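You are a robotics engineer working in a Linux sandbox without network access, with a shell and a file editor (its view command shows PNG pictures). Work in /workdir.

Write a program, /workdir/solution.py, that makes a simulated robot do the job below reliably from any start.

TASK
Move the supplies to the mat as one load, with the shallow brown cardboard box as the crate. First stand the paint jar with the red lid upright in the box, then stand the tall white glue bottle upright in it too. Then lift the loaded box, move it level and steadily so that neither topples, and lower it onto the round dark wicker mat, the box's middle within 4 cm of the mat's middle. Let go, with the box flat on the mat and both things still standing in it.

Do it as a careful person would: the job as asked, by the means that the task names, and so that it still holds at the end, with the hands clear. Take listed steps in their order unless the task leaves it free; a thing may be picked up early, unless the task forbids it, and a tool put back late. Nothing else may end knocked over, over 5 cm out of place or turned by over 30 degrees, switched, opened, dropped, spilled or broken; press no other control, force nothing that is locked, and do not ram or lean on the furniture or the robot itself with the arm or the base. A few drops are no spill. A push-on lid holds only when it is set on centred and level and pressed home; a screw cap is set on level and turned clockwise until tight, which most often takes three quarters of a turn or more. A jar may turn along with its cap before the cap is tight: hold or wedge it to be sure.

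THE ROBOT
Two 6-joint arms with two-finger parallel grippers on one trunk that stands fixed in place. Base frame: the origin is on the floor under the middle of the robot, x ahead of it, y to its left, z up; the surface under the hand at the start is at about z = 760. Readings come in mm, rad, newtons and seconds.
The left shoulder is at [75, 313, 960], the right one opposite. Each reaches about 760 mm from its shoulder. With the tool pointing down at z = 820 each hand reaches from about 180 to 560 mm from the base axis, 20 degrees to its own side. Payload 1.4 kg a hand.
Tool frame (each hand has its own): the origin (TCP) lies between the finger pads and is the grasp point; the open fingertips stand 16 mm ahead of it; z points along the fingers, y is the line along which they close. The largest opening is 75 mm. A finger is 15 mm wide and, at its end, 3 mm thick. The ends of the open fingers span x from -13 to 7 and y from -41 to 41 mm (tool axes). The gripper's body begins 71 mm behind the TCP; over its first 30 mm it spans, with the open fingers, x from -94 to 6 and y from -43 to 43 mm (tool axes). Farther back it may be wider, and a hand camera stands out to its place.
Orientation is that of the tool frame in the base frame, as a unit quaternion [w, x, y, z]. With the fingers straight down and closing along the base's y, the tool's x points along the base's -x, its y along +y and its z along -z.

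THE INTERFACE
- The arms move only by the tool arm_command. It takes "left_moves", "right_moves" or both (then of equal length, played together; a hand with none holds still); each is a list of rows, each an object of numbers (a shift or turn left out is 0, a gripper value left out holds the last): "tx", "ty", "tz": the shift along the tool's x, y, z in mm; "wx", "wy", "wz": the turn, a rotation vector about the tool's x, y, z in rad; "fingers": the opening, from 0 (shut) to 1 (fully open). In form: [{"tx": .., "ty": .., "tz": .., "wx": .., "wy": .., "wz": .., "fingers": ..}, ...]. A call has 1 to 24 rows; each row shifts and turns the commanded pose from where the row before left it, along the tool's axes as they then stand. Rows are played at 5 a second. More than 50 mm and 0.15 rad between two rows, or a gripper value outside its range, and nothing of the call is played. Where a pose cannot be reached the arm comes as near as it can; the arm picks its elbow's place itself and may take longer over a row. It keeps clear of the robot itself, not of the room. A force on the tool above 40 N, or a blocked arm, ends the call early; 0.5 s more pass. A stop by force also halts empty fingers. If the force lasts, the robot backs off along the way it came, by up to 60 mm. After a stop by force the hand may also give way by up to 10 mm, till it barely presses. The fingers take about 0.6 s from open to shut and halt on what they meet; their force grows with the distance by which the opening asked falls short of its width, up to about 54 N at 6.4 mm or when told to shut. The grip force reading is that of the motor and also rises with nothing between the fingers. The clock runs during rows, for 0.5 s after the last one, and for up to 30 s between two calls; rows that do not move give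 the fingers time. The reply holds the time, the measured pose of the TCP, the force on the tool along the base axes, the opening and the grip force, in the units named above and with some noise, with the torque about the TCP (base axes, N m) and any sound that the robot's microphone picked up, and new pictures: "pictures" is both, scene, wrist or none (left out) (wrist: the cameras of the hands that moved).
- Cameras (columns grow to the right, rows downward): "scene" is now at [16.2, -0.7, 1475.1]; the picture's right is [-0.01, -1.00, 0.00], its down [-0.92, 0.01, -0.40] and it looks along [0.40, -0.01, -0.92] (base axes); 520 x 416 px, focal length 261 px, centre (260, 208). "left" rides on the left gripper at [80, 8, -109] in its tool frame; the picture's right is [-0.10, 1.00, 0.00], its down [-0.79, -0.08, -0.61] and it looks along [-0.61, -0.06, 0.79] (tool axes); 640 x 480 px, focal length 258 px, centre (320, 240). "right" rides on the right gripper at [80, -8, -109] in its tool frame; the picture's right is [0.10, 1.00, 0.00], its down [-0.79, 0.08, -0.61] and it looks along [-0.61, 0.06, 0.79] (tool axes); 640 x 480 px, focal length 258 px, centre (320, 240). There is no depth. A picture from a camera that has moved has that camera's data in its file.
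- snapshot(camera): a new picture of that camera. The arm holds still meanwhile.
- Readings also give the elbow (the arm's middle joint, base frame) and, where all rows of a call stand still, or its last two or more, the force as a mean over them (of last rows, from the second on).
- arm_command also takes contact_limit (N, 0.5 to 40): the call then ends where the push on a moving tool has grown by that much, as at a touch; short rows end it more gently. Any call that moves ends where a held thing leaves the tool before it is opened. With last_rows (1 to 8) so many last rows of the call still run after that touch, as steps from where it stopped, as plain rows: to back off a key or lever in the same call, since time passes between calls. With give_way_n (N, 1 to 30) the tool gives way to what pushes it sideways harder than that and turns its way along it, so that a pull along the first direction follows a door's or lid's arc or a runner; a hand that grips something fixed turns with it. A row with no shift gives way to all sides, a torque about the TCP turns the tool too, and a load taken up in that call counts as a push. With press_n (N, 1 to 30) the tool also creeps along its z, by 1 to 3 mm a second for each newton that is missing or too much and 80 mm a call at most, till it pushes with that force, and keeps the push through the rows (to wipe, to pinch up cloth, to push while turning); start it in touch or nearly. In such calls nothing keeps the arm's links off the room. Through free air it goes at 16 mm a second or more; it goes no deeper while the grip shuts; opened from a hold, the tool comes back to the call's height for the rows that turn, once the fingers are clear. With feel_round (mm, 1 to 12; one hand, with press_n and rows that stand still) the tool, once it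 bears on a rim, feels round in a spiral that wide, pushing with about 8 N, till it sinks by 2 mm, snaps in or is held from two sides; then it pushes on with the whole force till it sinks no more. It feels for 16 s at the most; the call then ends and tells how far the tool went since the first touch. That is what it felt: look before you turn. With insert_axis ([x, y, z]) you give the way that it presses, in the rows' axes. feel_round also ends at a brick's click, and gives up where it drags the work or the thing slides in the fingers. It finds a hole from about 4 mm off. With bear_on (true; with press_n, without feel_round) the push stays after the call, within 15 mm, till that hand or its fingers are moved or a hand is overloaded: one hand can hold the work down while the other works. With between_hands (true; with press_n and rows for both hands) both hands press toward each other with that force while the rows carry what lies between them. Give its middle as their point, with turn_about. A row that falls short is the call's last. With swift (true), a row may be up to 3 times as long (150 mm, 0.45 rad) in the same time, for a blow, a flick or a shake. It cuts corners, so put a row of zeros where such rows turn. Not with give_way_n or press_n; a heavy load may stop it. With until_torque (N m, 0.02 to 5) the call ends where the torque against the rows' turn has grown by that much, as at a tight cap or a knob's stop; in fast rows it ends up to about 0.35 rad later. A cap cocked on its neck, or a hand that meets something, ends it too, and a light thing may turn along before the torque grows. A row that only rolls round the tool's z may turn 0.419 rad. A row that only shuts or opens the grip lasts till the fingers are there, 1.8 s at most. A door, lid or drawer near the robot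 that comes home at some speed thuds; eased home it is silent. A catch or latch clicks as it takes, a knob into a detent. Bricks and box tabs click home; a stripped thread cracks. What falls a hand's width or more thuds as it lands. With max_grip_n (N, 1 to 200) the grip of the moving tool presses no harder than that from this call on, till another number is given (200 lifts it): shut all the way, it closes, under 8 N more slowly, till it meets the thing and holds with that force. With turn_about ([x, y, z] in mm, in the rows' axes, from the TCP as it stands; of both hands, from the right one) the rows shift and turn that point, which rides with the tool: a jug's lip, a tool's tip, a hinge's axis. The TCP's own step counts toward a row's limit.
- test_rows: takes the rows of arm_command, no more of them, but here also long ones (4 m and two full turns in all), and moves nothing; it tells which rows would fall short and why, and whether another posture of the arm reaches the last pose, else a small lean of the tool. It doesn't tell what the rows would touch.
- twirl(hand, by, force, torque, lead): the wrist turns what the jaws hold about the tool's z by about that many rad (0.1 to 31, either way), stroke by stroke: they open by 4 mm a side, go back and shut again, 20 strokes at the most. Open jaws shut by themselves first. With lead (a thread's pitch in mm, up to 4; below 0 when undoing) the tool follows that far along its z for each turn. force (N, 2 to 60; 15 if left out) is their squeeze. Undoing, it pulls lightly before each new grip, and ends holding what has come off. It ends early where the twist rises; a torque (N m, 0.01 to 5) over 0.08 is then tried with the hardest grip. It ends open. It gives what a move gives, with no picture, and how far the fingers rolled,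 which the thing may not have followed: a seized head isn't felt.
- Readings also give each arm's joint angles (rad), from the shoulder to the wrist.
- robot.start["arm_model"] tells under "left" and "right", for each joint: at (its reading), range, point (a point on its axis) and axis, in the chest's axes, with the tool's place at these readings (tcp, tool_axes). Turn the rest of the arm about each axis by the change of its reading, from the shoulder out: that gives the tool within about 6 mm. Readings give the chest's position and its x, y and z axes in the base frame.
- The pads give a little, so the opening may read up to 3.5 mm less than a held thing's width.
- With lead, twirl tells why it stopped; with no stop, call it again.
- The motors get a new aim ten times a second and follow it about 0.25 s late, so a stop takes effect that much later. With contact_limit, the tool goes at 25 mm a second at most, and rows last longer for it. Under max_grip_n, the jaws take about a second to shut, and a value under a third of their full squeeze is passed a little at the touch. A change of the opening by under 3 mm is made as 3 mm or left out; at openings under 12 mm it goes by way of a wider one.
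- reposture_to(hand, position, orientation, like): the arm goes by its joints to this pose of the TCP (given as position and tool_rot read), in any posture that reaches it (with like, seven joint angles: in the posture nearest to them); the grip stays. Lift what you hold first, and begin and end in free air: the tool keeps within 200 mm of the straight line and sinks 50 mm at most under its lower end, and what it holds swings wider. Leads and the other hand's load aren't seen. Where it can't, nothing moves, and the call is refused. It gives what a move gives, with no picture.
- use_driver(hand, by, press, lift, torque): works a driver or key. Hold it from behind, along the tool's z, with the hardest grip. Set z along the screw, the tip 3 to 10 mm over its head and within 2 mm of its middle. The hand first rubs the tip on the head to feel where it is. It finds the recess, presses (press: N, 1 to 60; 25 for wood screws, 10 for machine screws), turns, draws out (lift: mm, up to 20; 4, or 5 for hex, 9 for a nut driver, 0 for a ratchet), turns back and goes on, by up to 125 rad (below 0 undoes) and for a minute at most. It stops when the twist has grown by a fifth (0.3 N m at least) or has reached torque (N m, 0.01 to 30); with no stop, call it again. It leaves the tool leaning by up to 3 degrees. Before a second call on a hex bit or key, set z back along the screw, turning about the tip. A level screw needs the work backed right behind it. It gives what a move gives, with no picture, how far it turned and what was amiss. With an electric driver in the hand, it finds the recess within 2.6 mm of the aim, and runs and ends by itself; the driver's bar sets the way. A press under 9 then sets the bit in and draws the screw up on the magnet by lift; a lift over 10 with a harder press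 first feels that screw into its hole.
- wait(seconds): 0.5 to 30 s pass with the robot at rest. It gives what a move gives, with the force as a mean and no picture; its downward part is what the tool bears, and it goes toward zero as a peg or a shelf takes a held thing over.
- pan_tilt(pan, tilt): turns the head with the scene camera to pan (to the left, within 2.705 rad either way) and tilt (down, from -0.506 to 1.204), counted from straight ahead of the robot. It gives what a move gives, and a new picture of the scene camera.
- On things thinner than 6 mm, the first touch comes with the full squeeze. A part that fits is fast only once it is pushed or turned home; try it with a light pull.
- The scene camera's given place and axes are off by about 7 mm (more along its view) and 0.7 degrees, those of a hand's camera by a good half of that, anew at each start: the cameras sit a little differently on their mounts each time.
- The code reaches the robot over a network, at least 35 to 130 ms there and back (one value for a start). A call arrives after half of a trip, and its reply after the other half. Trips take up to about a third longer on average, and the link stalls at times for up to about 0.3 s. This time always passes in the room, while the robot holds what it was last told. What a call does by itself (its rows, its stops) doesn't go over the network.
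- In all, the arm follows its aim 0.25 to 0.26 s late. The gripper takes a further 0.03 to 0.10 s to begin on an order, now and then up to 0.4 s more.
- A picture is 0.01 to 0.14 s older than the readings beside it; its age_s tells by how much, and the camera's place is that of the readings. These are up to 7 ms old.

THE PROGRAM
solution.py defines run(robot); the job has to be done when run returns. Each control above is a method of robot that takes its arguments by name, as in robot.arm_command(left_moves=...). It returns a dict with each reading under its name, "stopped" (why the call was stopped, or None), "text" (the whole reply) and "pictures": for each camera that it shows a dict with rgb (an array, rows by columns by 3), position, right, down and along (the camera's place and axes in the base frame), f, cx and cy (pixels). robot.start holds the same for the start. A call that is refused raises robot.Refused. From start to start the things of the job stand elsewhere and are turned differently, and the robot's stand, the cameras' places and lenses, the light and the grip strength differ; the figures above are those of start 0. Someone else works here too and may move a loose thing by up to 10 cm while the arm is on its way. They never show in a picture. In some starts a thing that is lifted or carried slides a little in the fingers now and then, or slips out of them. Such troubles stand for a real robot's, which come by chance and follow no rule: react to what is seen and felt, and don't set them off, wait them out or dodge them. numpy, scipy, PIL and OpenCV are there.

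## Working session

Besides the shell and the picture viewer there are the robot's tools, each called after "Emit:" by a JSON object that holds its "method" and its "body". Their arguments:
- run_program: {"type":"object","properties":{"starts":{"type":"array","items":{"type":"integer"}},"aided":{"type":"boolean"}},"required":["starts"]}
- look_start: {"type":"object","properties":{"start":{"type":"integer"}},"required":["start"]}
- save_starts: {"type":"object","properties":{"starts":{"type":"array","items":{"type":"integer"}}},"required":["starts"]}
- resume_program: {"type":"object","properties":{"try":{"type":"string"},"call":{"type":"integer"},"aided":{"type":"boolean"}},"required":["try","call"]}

Start 0 reads:
time_s: 0.0
left_position: [238.3, 489.2, 974.6]
left_tool_rot: [-0.001, -0.001, 1.0, 0.005]
left_force: [-0.2, -0.4, 0.5]
left_ft_torque: [0.01, 0.02, 0.0]
left_width: 75.0
left_gripper_force: 0.0
left_joint angles: [-0.7, 0.07, 0.0, 1.775, 1.292, 1.581, -0.698]
left_elbow: [90.0, 325.0, 1223.1]
right_position: [318.8, -96.7, 977.0]
right_tool_rot: [0.001, -0.001, 1.0, 0.004]
right_force: [-0.2, -0.9, 1.1]
right_ft_torque: [0.07, -0.02, 0.01]
right_width: 75.0
right_gripper_force: 0.0
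right_joint angles: [0.588, 0.353, 0.0, 1.419, 1.363, 1.566, 0.586]
right_elbow: [152.0, -238.1, 1207.9]
chest position: [-0.1, 0.1, 960.0]
chest axes: [[1.0, -0.0002, 0.0], [0.0002, 1.0, 0.0], [0.0, 0.0, 1.0]]
head pan, tilt: [-0.012, 1.159]
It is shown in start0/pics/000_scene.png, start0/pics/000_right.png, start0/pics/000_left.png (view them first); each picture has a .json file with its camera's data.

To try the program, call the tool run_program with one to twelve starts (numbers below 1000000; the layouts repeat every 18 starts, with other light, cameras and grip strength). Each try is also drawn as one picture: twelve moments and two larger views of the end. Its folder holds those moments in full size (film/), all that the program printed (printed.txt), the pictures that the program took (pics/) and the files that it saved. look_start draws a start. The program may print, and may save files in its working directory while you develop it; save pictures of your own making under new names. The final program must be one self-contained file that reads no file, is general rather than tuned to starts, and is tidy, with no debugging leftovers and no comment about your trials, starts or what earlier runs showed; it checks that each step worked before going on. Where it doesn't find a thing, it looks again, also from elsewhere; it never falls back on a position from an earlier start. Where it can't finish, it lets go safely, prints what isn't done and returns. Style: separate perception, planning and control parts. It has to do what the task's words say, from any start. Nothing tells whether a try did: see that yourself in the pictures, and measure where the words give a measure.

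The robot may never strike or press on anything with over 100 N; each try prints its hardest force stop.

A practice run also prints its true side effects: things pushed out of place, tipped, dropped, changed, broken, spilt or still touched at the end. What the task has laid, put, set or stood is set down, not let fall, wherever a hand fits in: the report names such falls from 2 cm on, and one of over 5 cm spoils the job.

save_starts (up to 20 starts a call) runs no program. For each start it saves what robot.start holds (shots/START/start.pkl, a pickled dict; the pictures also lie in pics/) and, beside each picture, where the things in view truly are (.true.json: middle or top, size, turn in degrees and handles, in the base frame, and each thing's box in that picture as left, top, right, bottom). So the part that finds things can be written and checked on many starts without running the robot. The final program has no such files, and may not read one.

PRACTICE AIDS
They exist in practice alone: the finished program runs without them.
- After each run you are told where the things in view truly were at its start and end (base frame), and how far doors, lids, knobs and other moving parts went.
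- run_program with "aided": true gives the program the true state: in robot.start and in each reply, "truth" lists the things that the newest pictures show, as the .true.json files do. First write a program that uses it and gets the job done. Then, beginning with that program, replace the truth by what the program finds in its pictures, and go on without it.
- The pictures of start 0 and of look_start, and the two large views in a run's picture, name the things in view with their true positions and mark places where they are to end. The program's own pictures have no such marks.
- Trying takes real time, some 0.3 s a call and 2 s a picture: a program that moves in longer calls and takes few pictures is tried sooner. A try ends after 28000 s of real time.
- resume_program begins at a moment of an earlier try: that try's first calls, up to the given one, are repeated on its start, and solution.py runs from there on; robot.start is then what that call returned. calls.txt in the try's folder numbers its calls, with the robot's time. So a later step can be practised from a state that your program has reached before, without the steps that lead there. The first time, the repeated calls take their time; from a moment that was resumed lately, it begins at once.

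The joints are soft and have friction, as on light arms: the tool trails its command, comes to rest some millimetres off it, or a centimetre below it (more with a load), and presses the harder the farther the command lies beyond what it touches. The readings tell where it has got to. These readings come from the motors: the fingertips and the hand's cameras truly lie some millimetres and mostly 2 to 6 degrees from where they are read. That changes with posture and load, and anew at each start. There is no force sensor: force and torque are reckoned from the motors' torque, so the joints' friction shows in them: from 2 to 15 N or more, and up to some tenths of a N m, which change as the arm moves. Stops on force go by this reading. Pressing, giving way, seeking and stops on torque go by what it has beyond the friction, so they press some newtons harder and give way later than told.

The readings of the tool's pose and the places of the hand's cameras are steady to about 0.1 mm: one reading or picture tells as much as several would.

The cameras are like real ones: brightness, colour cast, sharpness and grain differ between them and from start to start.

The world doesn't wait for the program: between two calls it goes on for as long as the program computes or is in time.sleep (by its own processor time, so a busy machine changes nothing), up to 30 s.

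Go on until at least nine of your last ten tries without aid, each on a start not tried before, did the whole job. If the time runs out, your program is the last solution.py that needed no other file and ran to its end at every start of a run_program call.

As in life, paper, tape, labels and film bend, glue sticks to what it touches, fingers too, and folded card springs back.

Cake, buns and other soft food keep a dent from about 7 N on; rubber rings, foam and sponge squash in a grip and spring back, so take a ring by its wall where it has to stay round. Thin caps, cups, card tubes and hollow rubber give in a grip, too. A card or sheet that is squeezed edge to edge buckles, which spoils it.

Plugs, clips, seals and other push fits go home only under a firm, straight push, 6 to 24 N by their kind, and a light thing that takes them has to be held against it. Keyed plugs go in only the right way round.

```bash
cd /workdir && ls -laR . | head -50 && cat start0/pics/*.json && nproc && free -g && python3 -c "import cv2, scipy, numpy; print(cv2.__version__, scipy.__version__, numpy.__version__)"; python3 --version; pip list 2>/dev/null
```

```text
.:
total 16
drwxr-xr-x  4 agent agent 4096 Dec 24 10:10 .
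drwxr-xr-x 22 root  root  4096 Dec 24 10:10 ..
drwxr-xr-x  2 agent agent 4096 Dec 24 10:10 pics
drwxr-xr-x  3 agent agent 4096 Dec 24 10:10 start0

./pics:
total 8
drwxr-xr-x 2 agent agent 4096 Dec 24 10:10 .
drwxr-xr-x 4 agent agent 4096 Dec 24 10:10 ..

./start0:
total 12
drwxr-xr-x 3 agent agent 4096 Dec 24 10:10 .
drwxr-xr-x 4 agent agent 4096 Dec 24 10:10 ..
drwxr-xr-x 2 agent agent 4096 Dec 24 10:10 pics

./start0/pics:
total 1236
drwxr-xr-x 2 agent agent   4096 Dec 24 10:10 .
drwxr-xr-x 3 agent agent   4096 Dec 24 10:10 ..
-rw-r--r-- 1 agent agent    197 Jan  1  1970 000_left.json
-rw-r--r-- 1 agent agent 418820 Jan  1  1970 000_left.png
-rw-r--r-- 1 agent agent    195 Jan  1  1970 000_right.json
-rw-r--r-- 1 agent agent 470670 Jan  1  1970 000_right.png
-rw-r--r-- 1 agent agent    194 Jan  1  1970 000_scene.json
-rw-r--r-- 1 agent agent 351783 Jan  1  1970 000_scene.png
{"position": [158.5, 496.3, 1083.8], "right": [0.0942, 0.9955, 0.0112], "down": [0.7892, -0.0815, 0.6087], "along": [0.6069, -0.0484, -0.7932], "f": 257.8, "cx": 320.0, "cy": 240.0, "age_s": 0.027}{"position": [238.9, -106.0, 1085.1], "right": [-0.1003, 0.9949, 0.0083], "down": [0.7861, 0.0741, 0.6136], "along": [0.6099, 0.068, -0.7896], "f": 257.8, "cx": 320.0, "cy": 240.0, "age_s": 0.03}{"position": [16.2, -0.7, 1475.1], "right": [-0.0128, -0.9999, 0.0], "down": [-0.916, 0.0117, -0.4009], "along": [0.4009, -0.0051, -0.9161], "f": 260.7, "cx": 260.0, "cy": 208.0, "age_s": 0.042}2
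               total        used        free      shared  buff/cache   available
Mem:               3           0           3           0           0           3
Swap:              0           0           0
4.12.0 1.16.1 2.3.5
Python 3.13.15
```

View /workdir/start0/pics/000_scene.png

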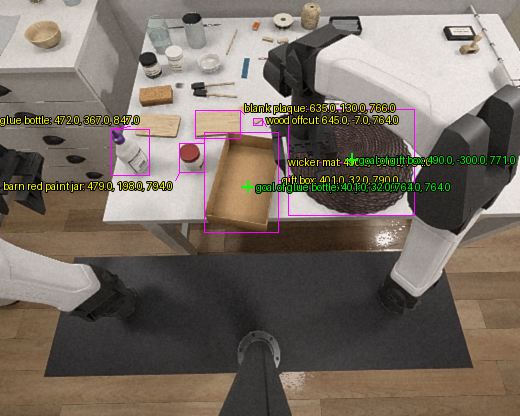

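View /workdir/start0/pics/000_right.png

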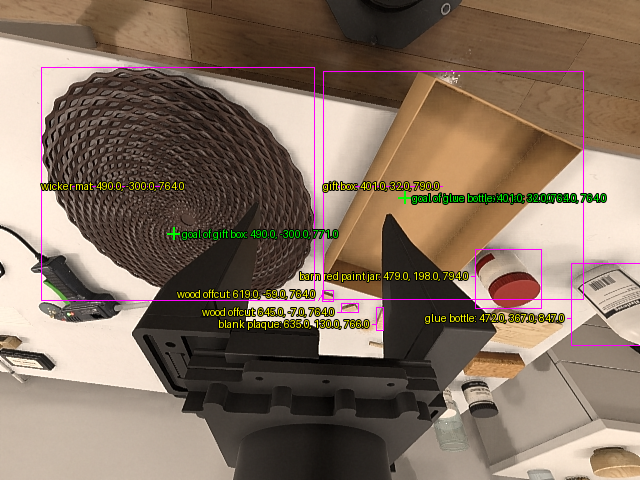

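View /workdir/start0/pics/000_left.png

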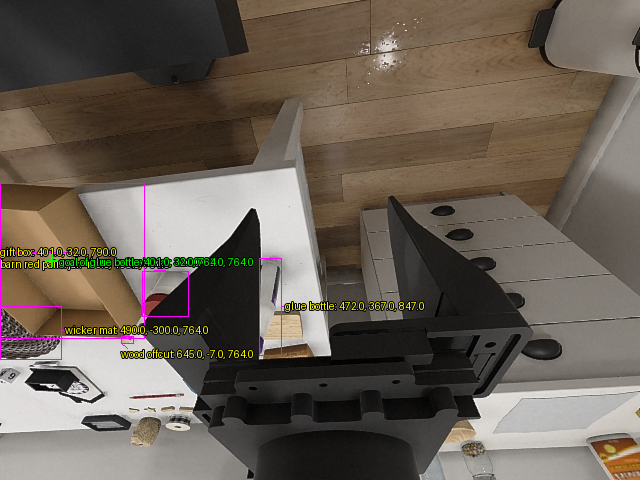

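Emit:
{"method": "save_starts", "body": {"starts": [0,1,2,3,4,5,6,7,8,9,10,11,12,13,14,15,16,17]}}

```text
shots/0: start.pkl, pics/000_scene.true.json, pics/000_right.true.json, pics/000_left.true.json
shots/1: start.pkl, pics/000_scene.true.json, pics/000_right.true.json, pics/000_left.true.json
shots/2: start.pkl, pics/000_scene.true.json, pics/000_right.true.json, pics/000_left.true.json
shots/3: start.pkl, pics/000_scene.true.json, pics/000_right.true.json, pics/000_left.true.json
shots/4: start.pkl, pics/000_scene.true.json, pics/000_right.true.json, pics/000_left.true.json
shots/5: start.pkl, pics/000_scene.true.json, pics/000_right.true.json, pics/000_left.true.json
shots/6: start.pkl, pics/000_scene.true.json, pics/000_right.true.json, pics/000_left.true.json
shots/7: start.pkl, pics/000_scene.true.json, pics/000_right.true.json, pics/000_left.true.json
shots/8: start.pkl, pics/000_scene.true.json, pics/000_right.true.json, pics/000_left.true.json
shots/9: start.pkl, pics/000_scene.true.json, pics/000_right.true.json, pics/000_left.true.json
shots/10: start.pkl, pics/000_scene.true.json, pics/000_right.true.json, pics/000_left.true.json
shots/11: start.pkl, pics/000_scene.true.json, pics/000_right.true.json, pics/000_left.true.json
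shots/12: start.pkl, pics/000_scene.true.json, pics/000_right.true.json, pics/000_left.true.json
shots/13: start.pkl, pics/000_scene.true.json, pics/000_right.true.json, pics/000_left.true.json
shots/14: start.pkl, pics/000_scene.true.json, pics/000_right.true.json, pics/000_left.true.json
shots/15: start.pkl, pics/000_scene.true.json, pics/000_right.true.json, pics/000_left.true.json
shots/16: start.pkl, pics/000_scene.true.json, pics/000_right.true.json, pics/000_left.true.json
shots/17: start.pkl, pics/000_scene.true.json, pics/000_right.true.json, pics/000_left.true.json
```

```bash
cd /workdir && ls -R shots/0 && cat shots/0/pics/000_scene.true.json && python3 -c "
import pickle
s=pickle.load(open('shots/0/start.pkl','rb'))
for k,v in s.items():
    if k=='pictures':
        for c,p in v.items():
            print(c,{a:(b.shape if a=='rgb' else b) for a,b in p.items()})
    else: print(k,':',v)
"
```

```text
shots/0:
pics
start.pkl

shots/0/pics:
000_left.json
000_left.png
000_left.true.json
000_right.json
000_right.png
000_right.true.json
000_scene.json
000_scene.png
000_scene.true.json
{"time_s": 0.0, "things": [{"name": "barn red paint jar", "centre": [479.0, 198.0, 794.0], "size": [62.0, 62.0, 68.0], "yaw": 74.0, "tilt": 0, "foot_top_z": [760.0, 828.0], "box": [179, 143, 204, 172]}, {"name": "gift box", "top": [401.0, 32.0, 764.0], "size": [274.0, 164.0], "yaw": -11.0}, {"name": "glue bottle", "centre": [472.0, 367.0, 847.0], "size": [66.0, 42.0, 175.0], "yaw": 152.0, "tilt": 0, "foot_top_z": [760.0, 935.0], "box": [111, 129, 149, 175]}, {"name": "gift box", "centre": [401.0, 32.0, 790.0], "size": [280.0, 170.0, 60.0], "yaw": -11.0, "tilt": 0, "foot_top_z": [760.0, 820.0], "box": [204, 132, 278, 232]}, {"name": "wicker mat", "centre": [490.0, -300.0, 764.0], "size":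 [392.0, 392.0, 8.0], "yaw": -90.0, "tilt": 0, "foot_top_z": [760.0, 768.0], "box": [288, 109, 414, 215]}, {"name": "wood offcut", "centre": [619.0, -59.0, 764.0], "size": [24.0, 14.0, 8.0], "yaw": -105.0, "tilt": 0, "foot_top_z": [760.0, 768.0]}, {"name": "wood offcut", "centre": [645.0, -7.0, 764.0], "size": [30.0, 14.0, 8.0], "yaw": -50.0, "tilt": 0, "foot_top_z": [760.0, 768.0], "box": [253, 118, 262, 125]}, {"name": "blank plaque", "centre": [635.0, 130.0, 766.0], "size": [150.0, 100.0, 12.0], "yaw": -86.0, "tilt": 0, "foot_top_z": [760.0, 772.0], "box": [195, 110, 240, 138]}]}stopped : None
text : time_s: 0.0
left_position: [238.3, 489.2, 974.6]
left_tool_rot: [-0.001, -0.001, 1.0, 0.005]
left_force: [-0.2, -0.4, 0.5]
left_ft_torque: [0.01, 0.02, 0.0]
left_width: 75.0
left_gripper_force: 0.0
left_joint angles: [-0.7, 0.07, 0.0, 1.775, 1.292, 1.581, -0.698]
left_elbow: [90.0, 325.0, 1223.1]
right_position: [318.8, -96.7, 977.0]
right_tool_rot: [0.001, -0.001, 1.0, 0.004]
right_force: [-0.2, -0.9, 1.1]
right_ft_torque: [0.07, -0.02, 0.01]
right_width: 75.0
right_gripper_force: 0.0
right_joint angles: [0.588, 0.353, 0.0, 1.419, 1.363, 1.566, 0.586]
right_elbow: [152.0, -238.1, 1207.9]
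chest position: [-0.1, 0.1, 960.0]
chest axes: [[1.0, -0.0002, 0.0], [0.0002, 1.0, 0.0], [0.0, 0.0, 1.0]]
head pan, tilt: [-0.012, 1.159]
time_s : 0.0
left_position : [238.3, 489.2, 974.6]
left_tool_rot : [-0.001, -0.001, 1.0, 0.005]
left_force : [-0.2, -0.4, 0.5]
left_ft_torque : [0.01, 0.02, 0.0]
left_width : 75.0
left_gripper_force : 0.0
left_joint angles : [-0.7, 0.07, 0.0, 1.775, 1.292, 1.581, -0.698]
left_elbow : [90.0, 325.0, 1223.1]
right_position : [318.8, -96.7, 977.0]
right_tool_rot : [0.001, -0.001, 1.0, 0.004]
right_force : [-0.2, -0.9, 1.1]
right_ft_torque : [0.07, -0.02, 0.01]
right_width : 75.0
right_gripper_force : 0.0
right_joint angles : [0.588, 0.353, 0.0, 1.419, 1.363, 1.566, 0.586]
right_elbow : [152.0, -238.1, 1207.9]
chest position : [-0.1, 0.1, 960.0]
chest axes : [[1.0, -0.0002, 0.0], [0.0002, 1.0, 0.0], [0.0, 0.0, 1.0]]
head pan, tilt : [-0.012, 1.159]
scene {'position': array([ 1.6200e+01, -7.0000e-01,  1.4751e+03]), 'right': array([-0.0128, -0.9999,  0.    ]), 'down': array([-0.916 ,  0.0117, -0.4009]), 'along': array([ 0.4009, -0.0051, -0.9161]), 'f': 260.7, 'cx': 260.0, 'cy': 208.0, 'age_s': 0.042, 'rgb': (416, 520, 3)}
right {'position': array([ 238.9, -106. , 1085.1]), 'right': array([-0.1003,  0.9949,  0.0083]), 'down': array([0.7861, 0.0741, 0.6136]), 'along': array([ 0.6099,  0.068 , -0.7896]), 'f': 257.8, 'cx': 320.0, 'cy': 240.0, 'age_s': 0.03, 'rgb': (480, 640, 3)}
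left {'position': array([ 158.5,  496.3, 1083.8]), 'right': array([0.0942, 0.9955, 0.0112]), 'down': array([ 0.7892, -0.0815,  0.6087]), 'along': array([ 0.6069, -0.0484, -0.7932]), 'f': 257.8, 'cx': 320.0, 'cy': 240.0, 'age_s': 0.027, 'rgb': (480, 640, 3)}
arm_model : {'left': {'at': [-0.70005, 0.07034, 0.0, 1.77517, 1.29085, 1.58092, -0.69743], 'range': [[-2.58309, 3.01942], [-1.53589, 2.05949], [0.0, 0.0], [0.03491, 3.05433], [-1.53589, 1.53589], [0.03491, 3.10669], [-2.05949, 2.05949]], 'point': [[60.0, 300.0, -40.9], [75.3, 312.9, 0.0], [75.3, 312.9, 0.0], [89.5, 324.8, 263.3], [282.3, 487.2, 254.6], [312.8, 513.0, 180.8], [282.5, 487.9, 145.3]], 'axis': [[0.0, 0.0, -1.0], [-0.6443, 0.7648, 0.0], [0.0, 0.0, 0.0], [-0.6443, 0.7648, 0.0], [-0.6443, 0.7648, 0.0], [0.7647, 0.6443, 0.0053], [0.0024, -0.0111, 0.9999]], 'slides': [False, False, False, False, False, False, False], 'tcp': [238.2, 489.2, 14.5], 'tool_axes': [[-1.0, -0.0028, 0.0024], [-0.0028, 0.9999, 0.0111], [-0.0024, 0.0111, -0.9999]]}, 'right': {'at': [0.58905, 0.35291, 0.0, 1.41948, 1.36293, 1.56539, 0.58678], 'range': [[-2.58309, 3.01942], [-1.53589, 2.05949], [0.0, 0.0], [0.03491, 3.05433], [-1.53589, 1.53589], [0.03491, 3.10669], [-2.05949, 2.05949]], 'point': [[60.0, -300.0, -40.9], [76.6, -288.9, 0.0], [76.6, -288.9, 0.0], [152.5, -238.2, 247.7], [362.1, -98.1, 257.5], [395.3, -76.0, 183.7], [362.5, -97.6, 148.2]], 'axis': [[0.0, 0.0, 1.0], [-0.5555, 0.8315, 0.0], [0.0, 0.0, 0.0], [-0.5555, 0.8315, 0.0], [-0.5555, 0.8315, 0.0], [-0.8315, -0.5555, -0.0062], [0.0021, 0.0079, -1.0]], 'slides': [False, False, False, False, False, False, False], 'tcp': [318.8, -96.7, 17.1], 'tool_axes': [[-1.0, -0.0022, -0.0022], [-0.0023, 1.0, 0.0079], [0.0021, 0.0079, -1.0]]}}
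```

```bash
cd /workdir && mkdir -p tools view && cat > tools/list.py <<'E'
import pickle, json, sys, numpy as np
from PIL import Image
a,b=int(sys.argv[1]),int(sys.argv[2])
for i in range(a,b):
    s=pickle.load(open(f'shots/{i}/start.pkl','rb'))
    th={}
    for c in ['scene','left','right']:
        for t in json.load(open(f'shots/{i}/pics/000_{c}.true.json'))['things']:
            if 'centre' in t: th[(t['name'],tuple(t['centre']))]=t
    print(i,'L',s['left_position'],'R',s['right_position'],'head',s['head pan, tilt'],'chest',s['chest position'],'f',s['pictures']['scene']['f'],s['pictures']['left']['f'], s['pictures']['scene']['position'])
    for k,t in th.items():
        print('    ',t['name'],t['centre'],t['size'],t['yaw'],t.get('foot_top_z'))
E
python3 tools/list.py 0 18
python3 - <<'E'
import pickle, numpy as np
from PIL import Image
for k in range(3):
    ims=[pickle.load(open(f'/workdir/shots/{i}/start.pkl','rb'))['pictures']['scene']['rgb'] for i in range(k*6,k*6+6)]
    im=np.vstack([np.hstack(ims[:3]),np.hstack(ims[3:])])
    Image.fromarray(im).save(f'/workdir/view/scenes{k}.png')
E
```

```text
0 L [238.3, 489.2, 974.6] R [318.8, -96.7, 977.0] head [-0.012, 1.159] chest [-0.1, 0.1, 960.0] f 260.7 257.8 [ 1.6200e+01 -7.0000e-01  1.4751e+03]
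     barn red paint jar [479.0, 198.0, 794.0] [62.0, 62.0, 68.0] 74.0 [760.0, 828.0]
     glue bottle [472.0, 367.0, 847.0] [66.0, 42.0, 175.0] 152.0 [760.0, 935.0]
     gift box [401.0, 32.0, 790.0] [280.0, 170.0, 60.0] -11.0 [760.0, 820.0]
     wicker mat [490.0, -300.0, 764.0] [392.0, 392.0, 8.0] -90.0 [760.0, 768.0]
     wood offcut [619.0, -59.0, 764.0] [24.0, 14.0, 8.0] -105.0 [760.0, 768.0]
     wood offcut [645.0, -7.0, 764.0] [30.0, 14.0, 8.0] -50.0 [760.0, 768.0]
     blank plaque [635.0, 130.0, 766.0] [150.0, 100.0, 12.0] -86.0 [760.0, 772.0]
1 L [319.3, 232.9, 976.1] R [317.4, -105.7, 976.3] head [0.028, 0.918] chest [0.0, -0.1, 959.9] f 241.8 257.8 [  33.5    2.3 1492.3]
     barn red paint jar [502.0, 238.0, 794.0] [62.0, 62.0, 68.0] 70.0 [760.0, 828.0]
     glue bottle [375.0, 310.0, 847.0] [66.0, 42.0, 175.0] -82.0 [760.0, 935.0]
     gift box [490.0, 60.0, 790.0] [280.0, 170.0, 60.0] 0.0 [760.0, 820.0]
     wicker mat [540.0, -250.0, 764.0] [392.0, 392.0, 8.0] -90.0 [760.0, 768.0]
     blank plaque [685.0, 180.0, 766.0] [150.0, 100.0, 12.0] -86.0 [760.0, 772.0]
     rough plaque [680.0, 380.0, 766.0] [140.0, 90.0, 12.0] -95.0 [760.0, 772.0]
2 L [352.9, 254.0, 976.1] R [265.8, -67.8, 1001.7] head [-0.045, 1.201] chest [-0.1, 0.1, 960.0] f 200.6 257.8 [  12.8   -2.7 1472.6]
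     barn red paint jar [381.0, 218.0, 794.0] [62.0, 62.0, 68.0] -1.0 [760.0, 828.0]
     glue bottle [396.0, 374.0, 847.0] [66.0, 42.0, 175.0] -125.0 [760.0, 935.0]
     gift box [440.0, 60.0, 790.0] [280.0, 170.0, 60.0] 0.0 [760.0, 820.0]
     wicker mat [490.0, -250.0, 764.0] [392.0, 392.0, 8.0] -90.0 [760.0, 768.0]
     blank plaque [635.0, 180.0, 766.0] [150.0, 100.0, 12.0] -86.0 [760.0, 772.0]
     rough plaque [630.0, 380.0, 766.0] [140.0, 90.0, 12.0] -95.0 [760.0, 772.0]
3 L [292.4, 263.7, 976.2] R [266.6, -62.1, 976.3] head [0.021, 0.915] chest [-0.1, -0.1, 960.1] f 200.9 257.8 [  33.7    1.7 1492.5]
     barn red paint jar [339.0, 217.0, 794.0] [62.0, 62.0, 68.0] 11.0 [760.0, 828.0]
     glue bottle [411.0, 412.0, 847.0] [66.0, 42.0, 175.0] -71.0 [760.0, 935.0]
     gift box [390.0, 60.0, 790.0] [280.0, 170.0, 60.0] 0.0 [760.0, 820.0]
     wicker mat [440.0, -250.0, 764.0] [392.0, 392.0, 8.0] -90.0 [760.0, 768.0]
     blank plaque [585.0, 180.0, 766.0] [150.0, 100.0, 12.0] -86.0 [760.0, 772.0]
     rough plaque [580.0, 380.0, 766.0] [140.0, 90.0, 12.0] -95.0 [760.0, 772.0]
4 L [286.9, 166.3, 1031.3] R [317.7, -104.0, 976.4] head [-0.052, 0.911] chest [-0.1, -0.0, 960.0] f 254.7 257.8 [  33.8   -4.2 1492.8]
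     barn red paint jar [316.0, 252.0, 794.0] [62.0, 62.0, 68.0] 10.0 [760.0, 828.0]
     glue bottle [452.0, 352.0, 847.0] [66.0, 42.0, 175.0] 114.0 [760.0, 935.0]
     gift box [440.0, 10.0, 790.0] [280.0, 170.0, 60.0] 0.0 [760.0, 820.0]
     wicker mat [490.0, -300.0, 764.0] [392.0, 392.0, 8.0] -90.0 [760.0, 768.0]
     blank plaque [635.0, 130.0, 766.0] [150.0, 100.0, 12.0] -86.0 [760.0, 772.0]
5 L [365.7, 206.1, 976.9] R [318.7, -100.6, 976.6] head [-0.136, 0.869] chest [-0.1, -0.1, 960.0] f 232.3 257.8 [  35.7  -11.1 1496.2]
     barn red paint jar [399.0, 185.0, 794.0] [62.0, 62.0, 68.0] 125.0 [760.0, 828.0]
     glue bottle [452.0, 303.0, 847.0] [66.0, 42.0, 175.0] -68.0 [760.0, 935.0]
     gift box [490.0, 10.0, 790.0] [280.0, 170.0, 60.0] 0.0 [760.0, 820.0]
     wicker mat [540.0, -300.0, 764.0] [392.0, 392.0, 8.0] -90.0 [760.0, 768.0]
     blank plaque [685.0, 130.0, 766.0] [150.0, 100.0, 12.0] -86.0 [760.0, 772.0]
     rough plaque [680.0, 330.0, 766.0] [140.0, 90.0, 12.0] -95.0 [760.0, 772.0]
6 L [302.1, 144.7, 976.6] R [316.7, -108.5, 976.8] head [-0.321, 0.887] chest [0.0, 0.2, 960.0] f 205.7 257.8 [  31.2  -25.7 1494.7]
     barn red paint jar [412.0, 222.0, 794.0] [62.0, 62.0, 68.0] 65.0 [760.0, 828.0]
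     glue bottle [506.0, 174.0, 847.0] [66.0, 42.0, 175.0] 40.0 [760.0, 935.0]
     gift box [440.0, 10.0, 790.0] [280.0, 170.0, 60.0] 0.0 [760.0, 820.0]
     wicker mat [490.0, -300.0, 764.0] [392.0, 392.0, 8.0] -90.0 [760.0, 768.0]
     blank plaque [635.0, 130.0, 766.0] [150.0, 100.0, 12.0] -86.0 [760.0, 772.0]
     rough plaque [630.0, 330.0, 766.0] [140.0, 90.0, 12.0] -95.0 [760.0, 772.0]
7 L [230.7, 498.5, 974.4] R [270.6, -43.1, 976.6] head [-0.031, 1.122] chest [0.1, -0.2, 959.8] f 259.2 257.8 [  19.    -2.  1477.4]
     barn red paint jar [536.0, 254.0, 794.0] [62.0, 62.0, 68.0] -39.0 [760.0, 828.0]
     glue bottle [498.0, 359.0, 847.0] [66.0, 42.0, 175.0] 20.0 [760.0, 935.0]
     gift box [490.0, 60.0, 790.0] [280.0, 170.0, 60.0] 0.0 [760.0, 820.0]
     wicker mat [540.0, -250.0, 764.0] [392.0, 392.0, 8.0] -90.0 [760.0, 768.0]
8 L [307.3, 248.4, 976.1] R [266.7, -58.3, 976.5] head [0.07, 1.136] chest [0.2, -0.0, 959.9] f 259.4 257.8 [  18.     4.4 1476.5]
     barn red paint jar [412.0, 253.0, 794.0] [62.0, 62.0, 68.0] -79.0 [760.0, 828.0]
     glue bottle [490.0, 408.0, 847.0] [66.0, 42.0, 175.0] 36.0 [760.0, 935.0]
     gift box [440.0, 110.0, 790.0] [280.0, 170.0, 60.0] 0.0 [760.0, 820.0]
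     wicker mat [490.0, -200.0, 764.0] [392.0, 392.0, 8.0] -90.0 [760.0, 768.0]
     blank plaque [635.0, 230.0, 766.0] [150.0, 100.0, 12.0] -86.0 [760.0, 772.0]
     rough plaque [630.0, 430.0, 766.0] [140.0, 90.0, 12.0] -95.0 [760.0, 772.0]
     wood offcut [645.0, 93.0, 764.0] [30.0, 14.0, 8.0] -50.0 [760.0, 768.0]
9 L [309.7, 285.0, 1029.3] R [269.0, -48.4, 1010.0] head [-0.037, 0.949] chest [0.1, -0.1, 959.9] f 253.8 257.8 [  31.4   -2.9 1489.8]
     barn red paint jar [339.0, 250.0, 794.0] [62.0, 62.0, 68.0] 101.0 [760.0, 828.0]
     glue bottle [497.0, 376.0, 847.0] [66.0, 42.0, 175.0] -33.0 [760.0, 935.0]
     gift box [420.0, 105.0, 790.0] [280.0, 170.0, 60.0] 177.0 [760.0, 820.0]
     wicker mat [490.0, -200.0, 764.0] [392.0, 392.0, 8.0] -90.0 [760.0, 768.0]
     blank plaque [635.0, 230.0, 766.0] [150.0, 100.0, 12.0] -86.0 [760.0, 772.0]
     rough plaque [630.0, 430.0, 766.0] [140.0, 90.0, 12.0] -95.0 [760.0, 772.0]
10 L [334.6, 288.5, 975.9] R [270.0, -29.1, 977.0] head [0.094, 0.906] chest [-0.1, -0.2, 959.9] f 233.8 257.8 [  33.9    7.6 1493.3]
     barn red paint jar [373.0, 259.0, 794.0] [62.0, 62.0, 68.0] 44.0 [760.0, 828.0]
     glue bottle [325.0, 395.0, 847.0] [66.0, 42.0, 175.0] -170.0 [760.0, 935.0]
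     gift box [440.0, 110.0, 790.0] [280.0, 170.0, 60.0] 0.0 [760.0, 820.0]
     wicker mat [490.0, -200.0, 764.0] [392.0, 392.0, 8.0] -90.0 [760.0, 768.0]
     blank plaque [635.0, 230.0, 766.0] [150.0, 100.0, 12.0] -86.0 [760.0, 772.0]
     rough plaque [630.0, 430.0, 766.0] [140.0, 90.0, 12.0] -95.0 [760.0, 772.0]
11 L [256.1, 300.8, 1019.7] R [272.7, -4.8, 999.4] head [0.106, 0.96] chest [0.0, -0.2, 960.0] f 208.4 257.8 [  30.3    8.1 1488.9]
     barn red paint jar [417.0, 308.0, 794.0] [62.0, 62.0, 68.0] -33.0 [760.0, 828.0]
     glue bottle [320.0, 439.0, 847.0] [66.0, 42.0, 175.0] -171.0 [760.0, 935.0]
     gift box [353.0, 133.0, 790.0] [280.0, 170.0, 60.0] -1.0 [760.0, 820.0]
     wicker mat [440.0, -200.0, 764.0] [392.0, 392.0, 8.0] -90.0 [760.0, 768.0]
     wood offcut [569.0, 42.0, 764.0] [24.0, 14.0, 8.0] -105.0 [760.0, 768.0]
     wood offcut [595.0, 93.0, 764.0] [30.0, 14.0, 8.0] -50.0 [760.0, 768.0]
     blank plaque [585.0, 230.0, 766.0] [150.0, 100.0, 12.0] -86.0 [760.0, 772.0]
     rough plaque [580.0, 430.0, 766.0] [140.0, 90.0, 12.0] -95.0 [760.0, 772.0]
12 L [300.8, 256.9, 976.0] R [270.2, -33.0, 977.4] head [0.178, 0.969] chest [-0.0, -0.1, 959.8] f 243.2 257.8 [  29.1   13.4 1488.3]
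     barn red paint jar [412.0, 358.0, 794.0] [62.0, 62.0, 68.0] -51.0 [760.0, 828.0]
     glue bottle [463.0, 456.0, 847.0] [66.0, 42.0, 175.0] -144.0 [760.0, 935.0]
     gift box [490.0, 110.0, 790.0] [280.0, 170.0, 60.0] 0.0 [760.0, 820.0]
     wicker mat [540.0, -200.0, 764.0] [392.0, 392.0, 8.0] -90.0 [760.0, 768.0]
     blank plaque [685.0, 230.0, 766.0] [150.0, 100.0, 12.0] -86.0 [760.0, 772.0]
13 L [251.7, 478.4, 1016.1] R [263.9, -72.9, 976.2] head [0.024, 1.166] chest [-0.1, -0.0, 959.9] f 208.6 257.8 [1.5700e+01 1.4000e+00 1.4746e+03]
     barn red paint jar [490.0, 163.0, 794.0] [62.0, 62.0, 68.0] 89.0 [760.0, 828.0]
     glue bottle [542.0, 294.0, 847.0] [66.0, 42.0, 175.0] 94.0 [760.0, 935.0]
     gift box [490.0, 10.0, 790.0] [280.0, 170.0, 60.0] 0.0 [760.0, 820.0]
     wicker mat [540.0, -300.0, 764.0] [392.0, 392.0, 8.0] -90.0 [760.0, 768.0]
14 L [330.0, 272.1, 976.6] R [271.6, -34.3, 976.1] head [-0.044, 0.92] chest [-0.1, -0.1, 960.2] f 217.2 257.8 [  33.3   -3.5 1492.1]
     barn red paint jar [418.0, 223.0, 794.0] [62.0, 62.0, 68.0] 30.0 [760.0, 828.0]
     glue bottle [482.0, 415.0, 847.0] [66.0, 42.0, 175.0] 116.0 [760.0, 935.0]
     gift box [440.0, 60.0, 790.0] [280.0, 170.0, 60.0] 0.0 [760.0, 820.0]
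     wicker mat [490.0, -250.0, 764.0] [392.0, 392.0, 8.0] -90.0 [760.0, 768.0]
     blank plaque [635.0, 180.0, 766.0] [150.0, 100.0, 12.0] -86.0 [760.0, 772.0]
     rough plaque [630.0, 380.0, 766.0] [140.0, 90.0, 12.0] -95.0 [760.0, 772.0]
15 L [339.7, 200.7, 979.5] R [263.8, -82.3, 1027.6] head [-0.176, 1.175] chest [0.1, 0.1, 960.0] f 244.6 257.8 [  13.9  -10.7 1474.1]
     barn red paint jar [299.0, 176.0, 794.0] [62.0, 62.0, 68.0] 99.0 [760.0, 828.0]
     glue bottle [415.0, 244.0, 847.0] [66.0, 42.0, 175.0] -57.0 [760.0, 935.0]
     gift box [390.0, 10.0, 790.0] [280.0, 170.0, 60.0] 0.0 [760.0, 820.0]
     wicker mat [440.0, -300.0, 764.0] [392.0, 392.0, 8.0] -90.0 [760.0, 768.0]
     blank plaque [585.0, 130.0, 766.0] [150.0, 100.0, 12.0] -86.0 [760.0, 772.0]
     rough plaque [580.0, 330.0, 766.0] [140.0, 90.0, 12.0] -95.0 [760.0, 772.0]
     wood offcut [595.0, -7.0, 764.0] [30.0, 14.0, 8.0] -50.0 [760.0, 768.0]
     foam brush [716.0, 145.0, 766.0] [160.0, 25.0, 12.0] 82.0 [760.0, 772.0]
     sanding block [705.0, 350.0, 775.0] [110.0, 62.0, 30.0] -82.0 [760.0, 790.0]
16 L [323.7, 308.8, 975.7] R [268.2, -46.5, 977.1] head [0.105, 0.977] chest [-0.0, -0.0, 960.0] f 258.7 257.8 [  29.2    7.8 1487.6]
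     barn red paint jar [474.0, 282.0, 794.0] [62.0, 62.0, 68.0] -81.0 [760.0, 828.0]
     glue bottle [424.0, 379.0, 847.0] [66.0, 42.0, 175.0] 66.0 [760.0, 935.0]
     gift box [440.0, 110.0, 790.0] [280.0, 170.0, 60.0] 0.0 [760.0, 820.0]
     wicker mat [490.0, -200.0, 764.0] [392.0, 392.0, 8.0] -90.0 [760.0, 768.0]
     blank plaque [635.0, 230.0, 766.0] [150.0, 100.0, 12.0] -86.0 [760.0, 772.0]
     rough plaque [630.0, 430.0, 766.0] [140.0, 90.0, 12.0] -95.0 [760.0, 772.0]
     wood offcut [645.0, 93.0, 764.0] [30.0, 14.0, 8.0] -50.0 [760.0, 768.0]
17 L [223.9, 503.8, 975.9] R [272.8, -31.4, 976.9] head [-0.033, 0.843] chest [0.1, -0.0, 960.0] f 196.6 257.8 [  37.9   -2.8 1498.3]
     barn red paint jar [476.0, 242.0, 794.0] [62.0, 62.0, 68.0] -177.0 [760.0, 828.0]
     glue bottle [392.0, 380.0, 847.0] [66.0, 42.0, 175.0] -41.0 [760.0, 935.0]
     gift box [440.0, 60.0, 790.0] [280.0, 170.0, 60.0] 0.0 [760.0, 820.0]
     wicker mat [490.0, -250.0, 764.0] [392.0, 392.0, 8.0] -90.0 [760.0, 768.0]
```

View /workdir/view/scenes0.png

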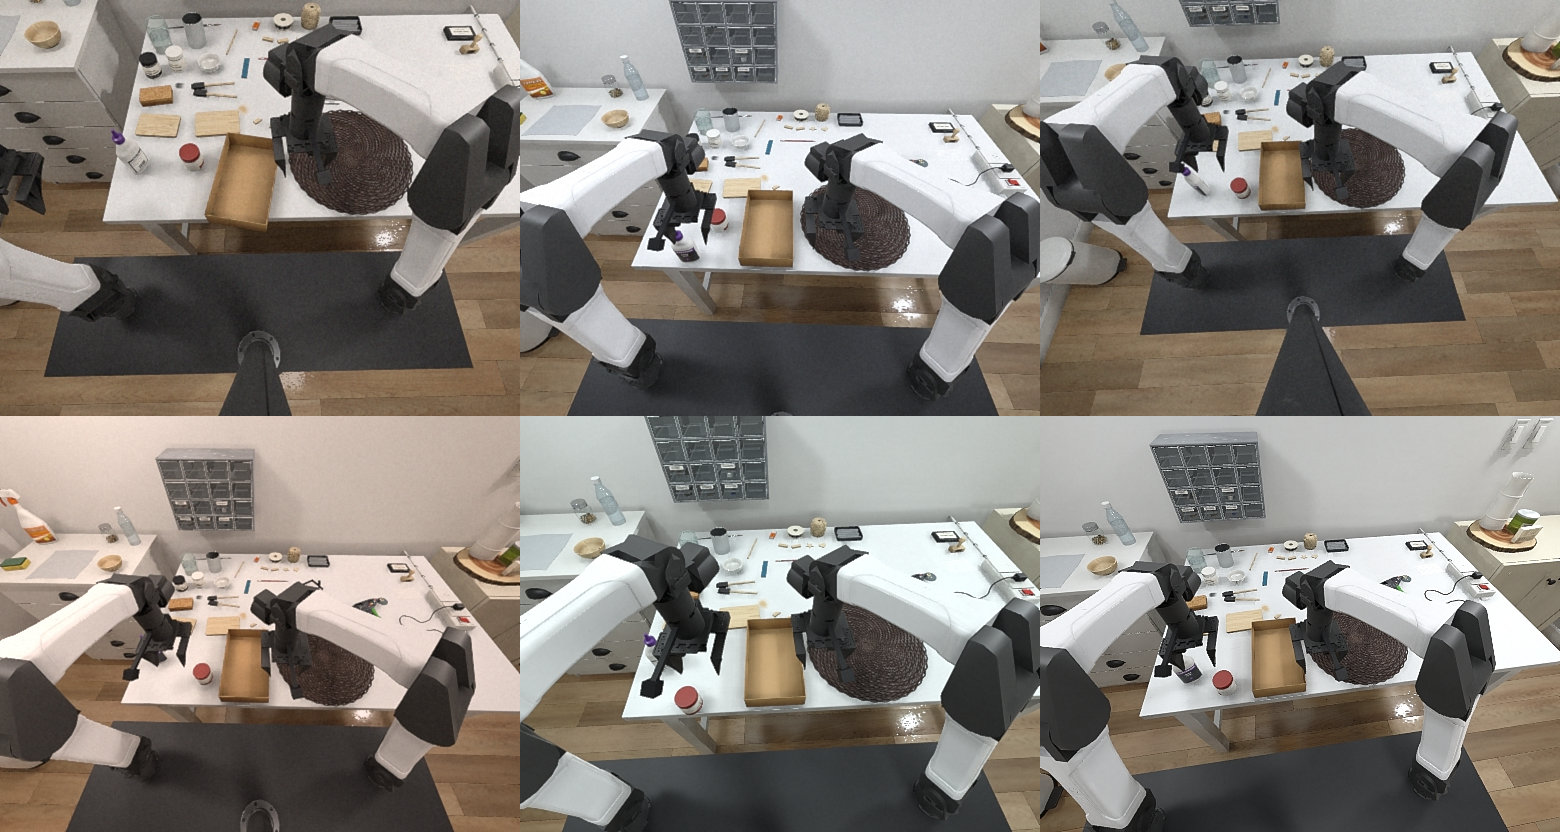

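View /workdir/view/scenes1.png

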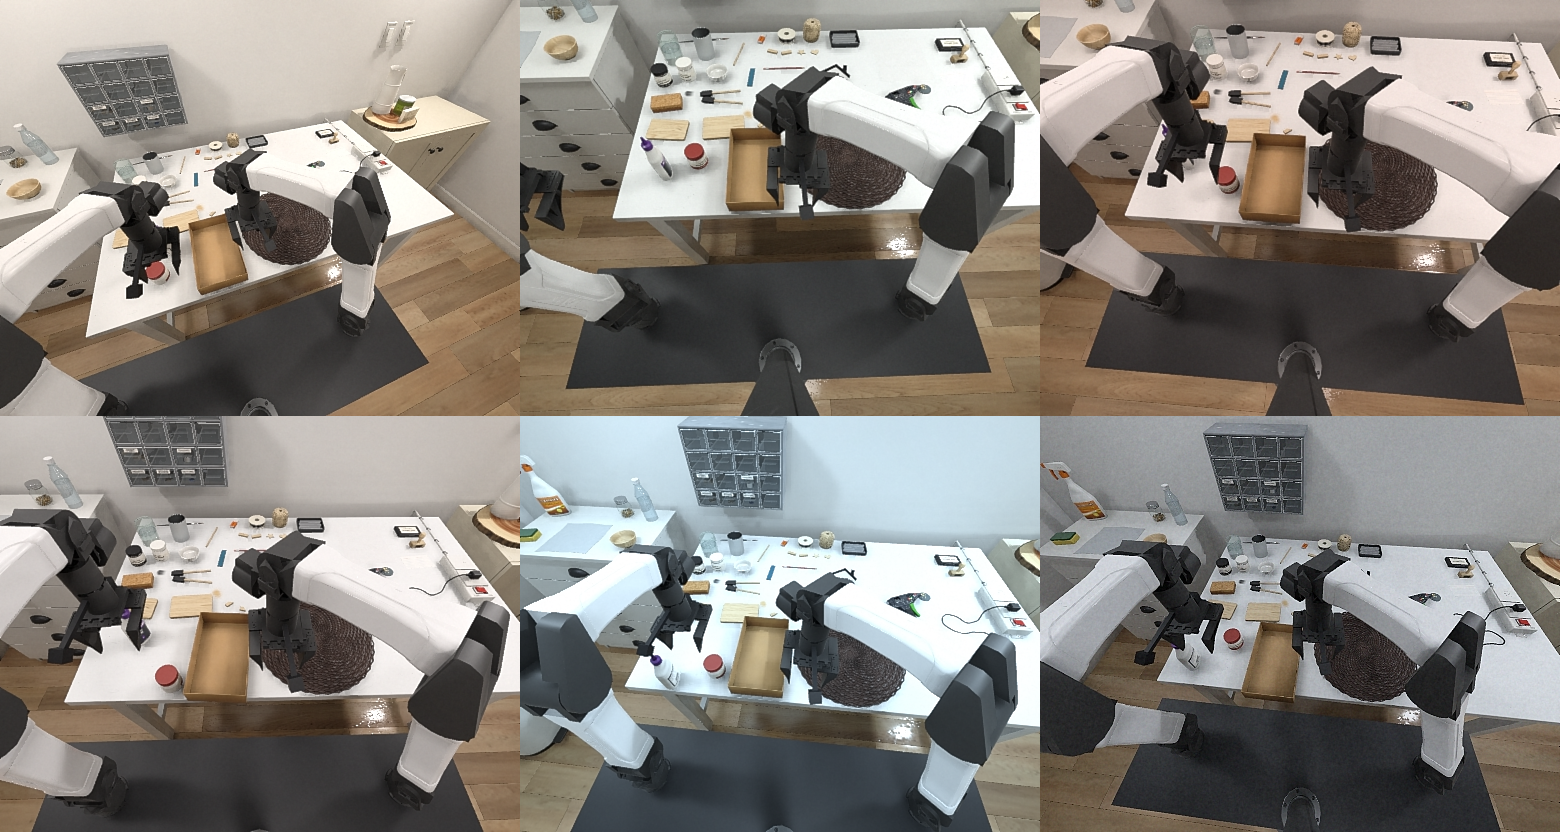

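View /workdir/view/scenes2.png

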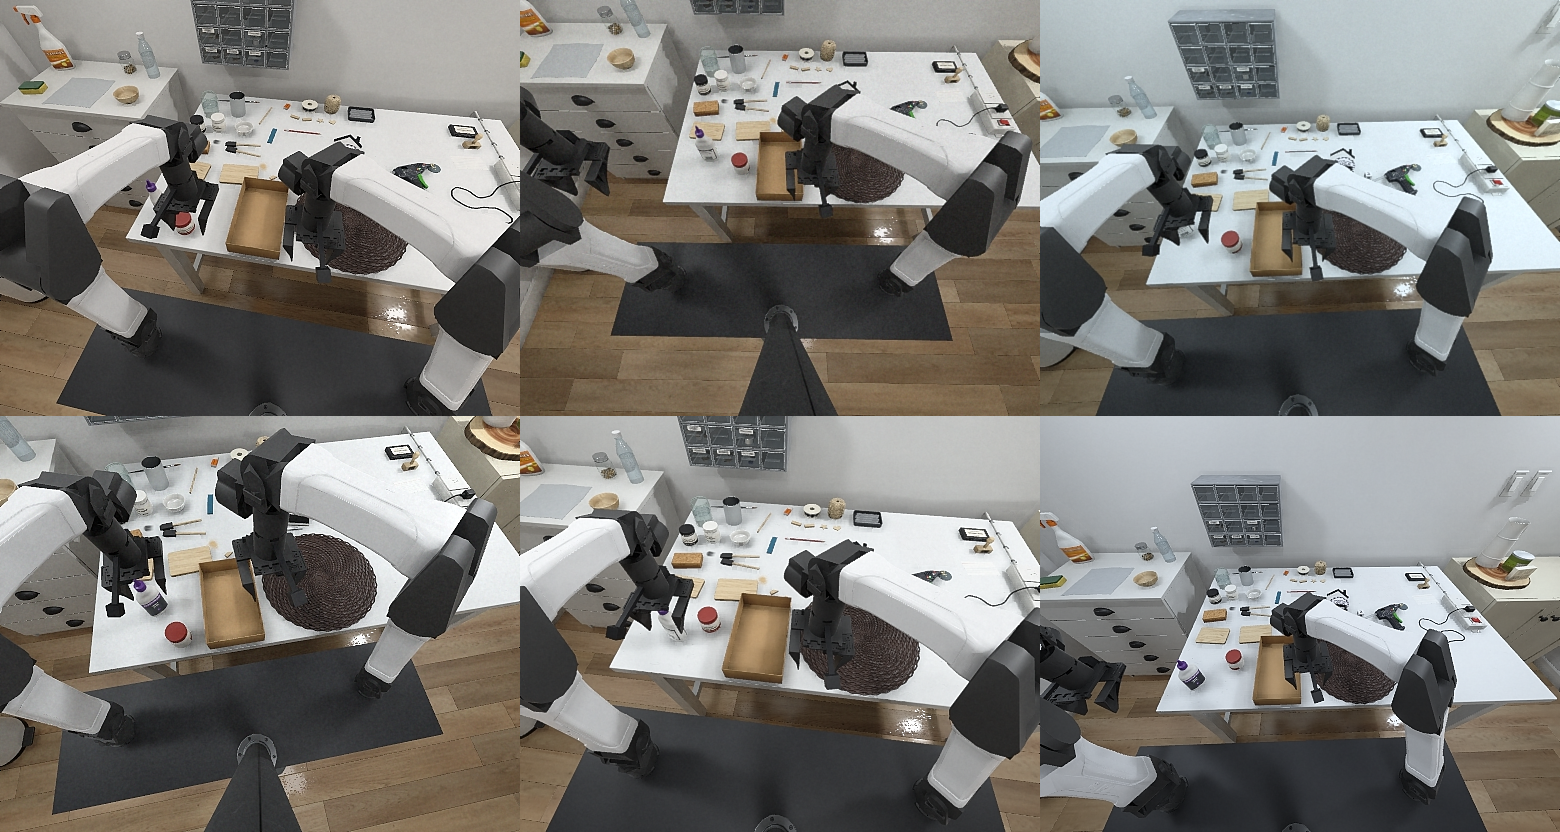

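```bash
cd /workdir && python3 - <<'E'
import pickle, numpy as np
from PIL import Image
ims=[pickle.load(open(f'/workdir/shots/{i}/start.pkl','rb'))['pictures']['left']['rgb'] for i in [1,2,5,6,10,15]]
im=np.vstack([np.hstack(ims[:3]),np.hstack(ims[3:])])
Image.fromarray(im).save(f'/workdir/view/lefts.png')
E
```

```text
(no output)
```

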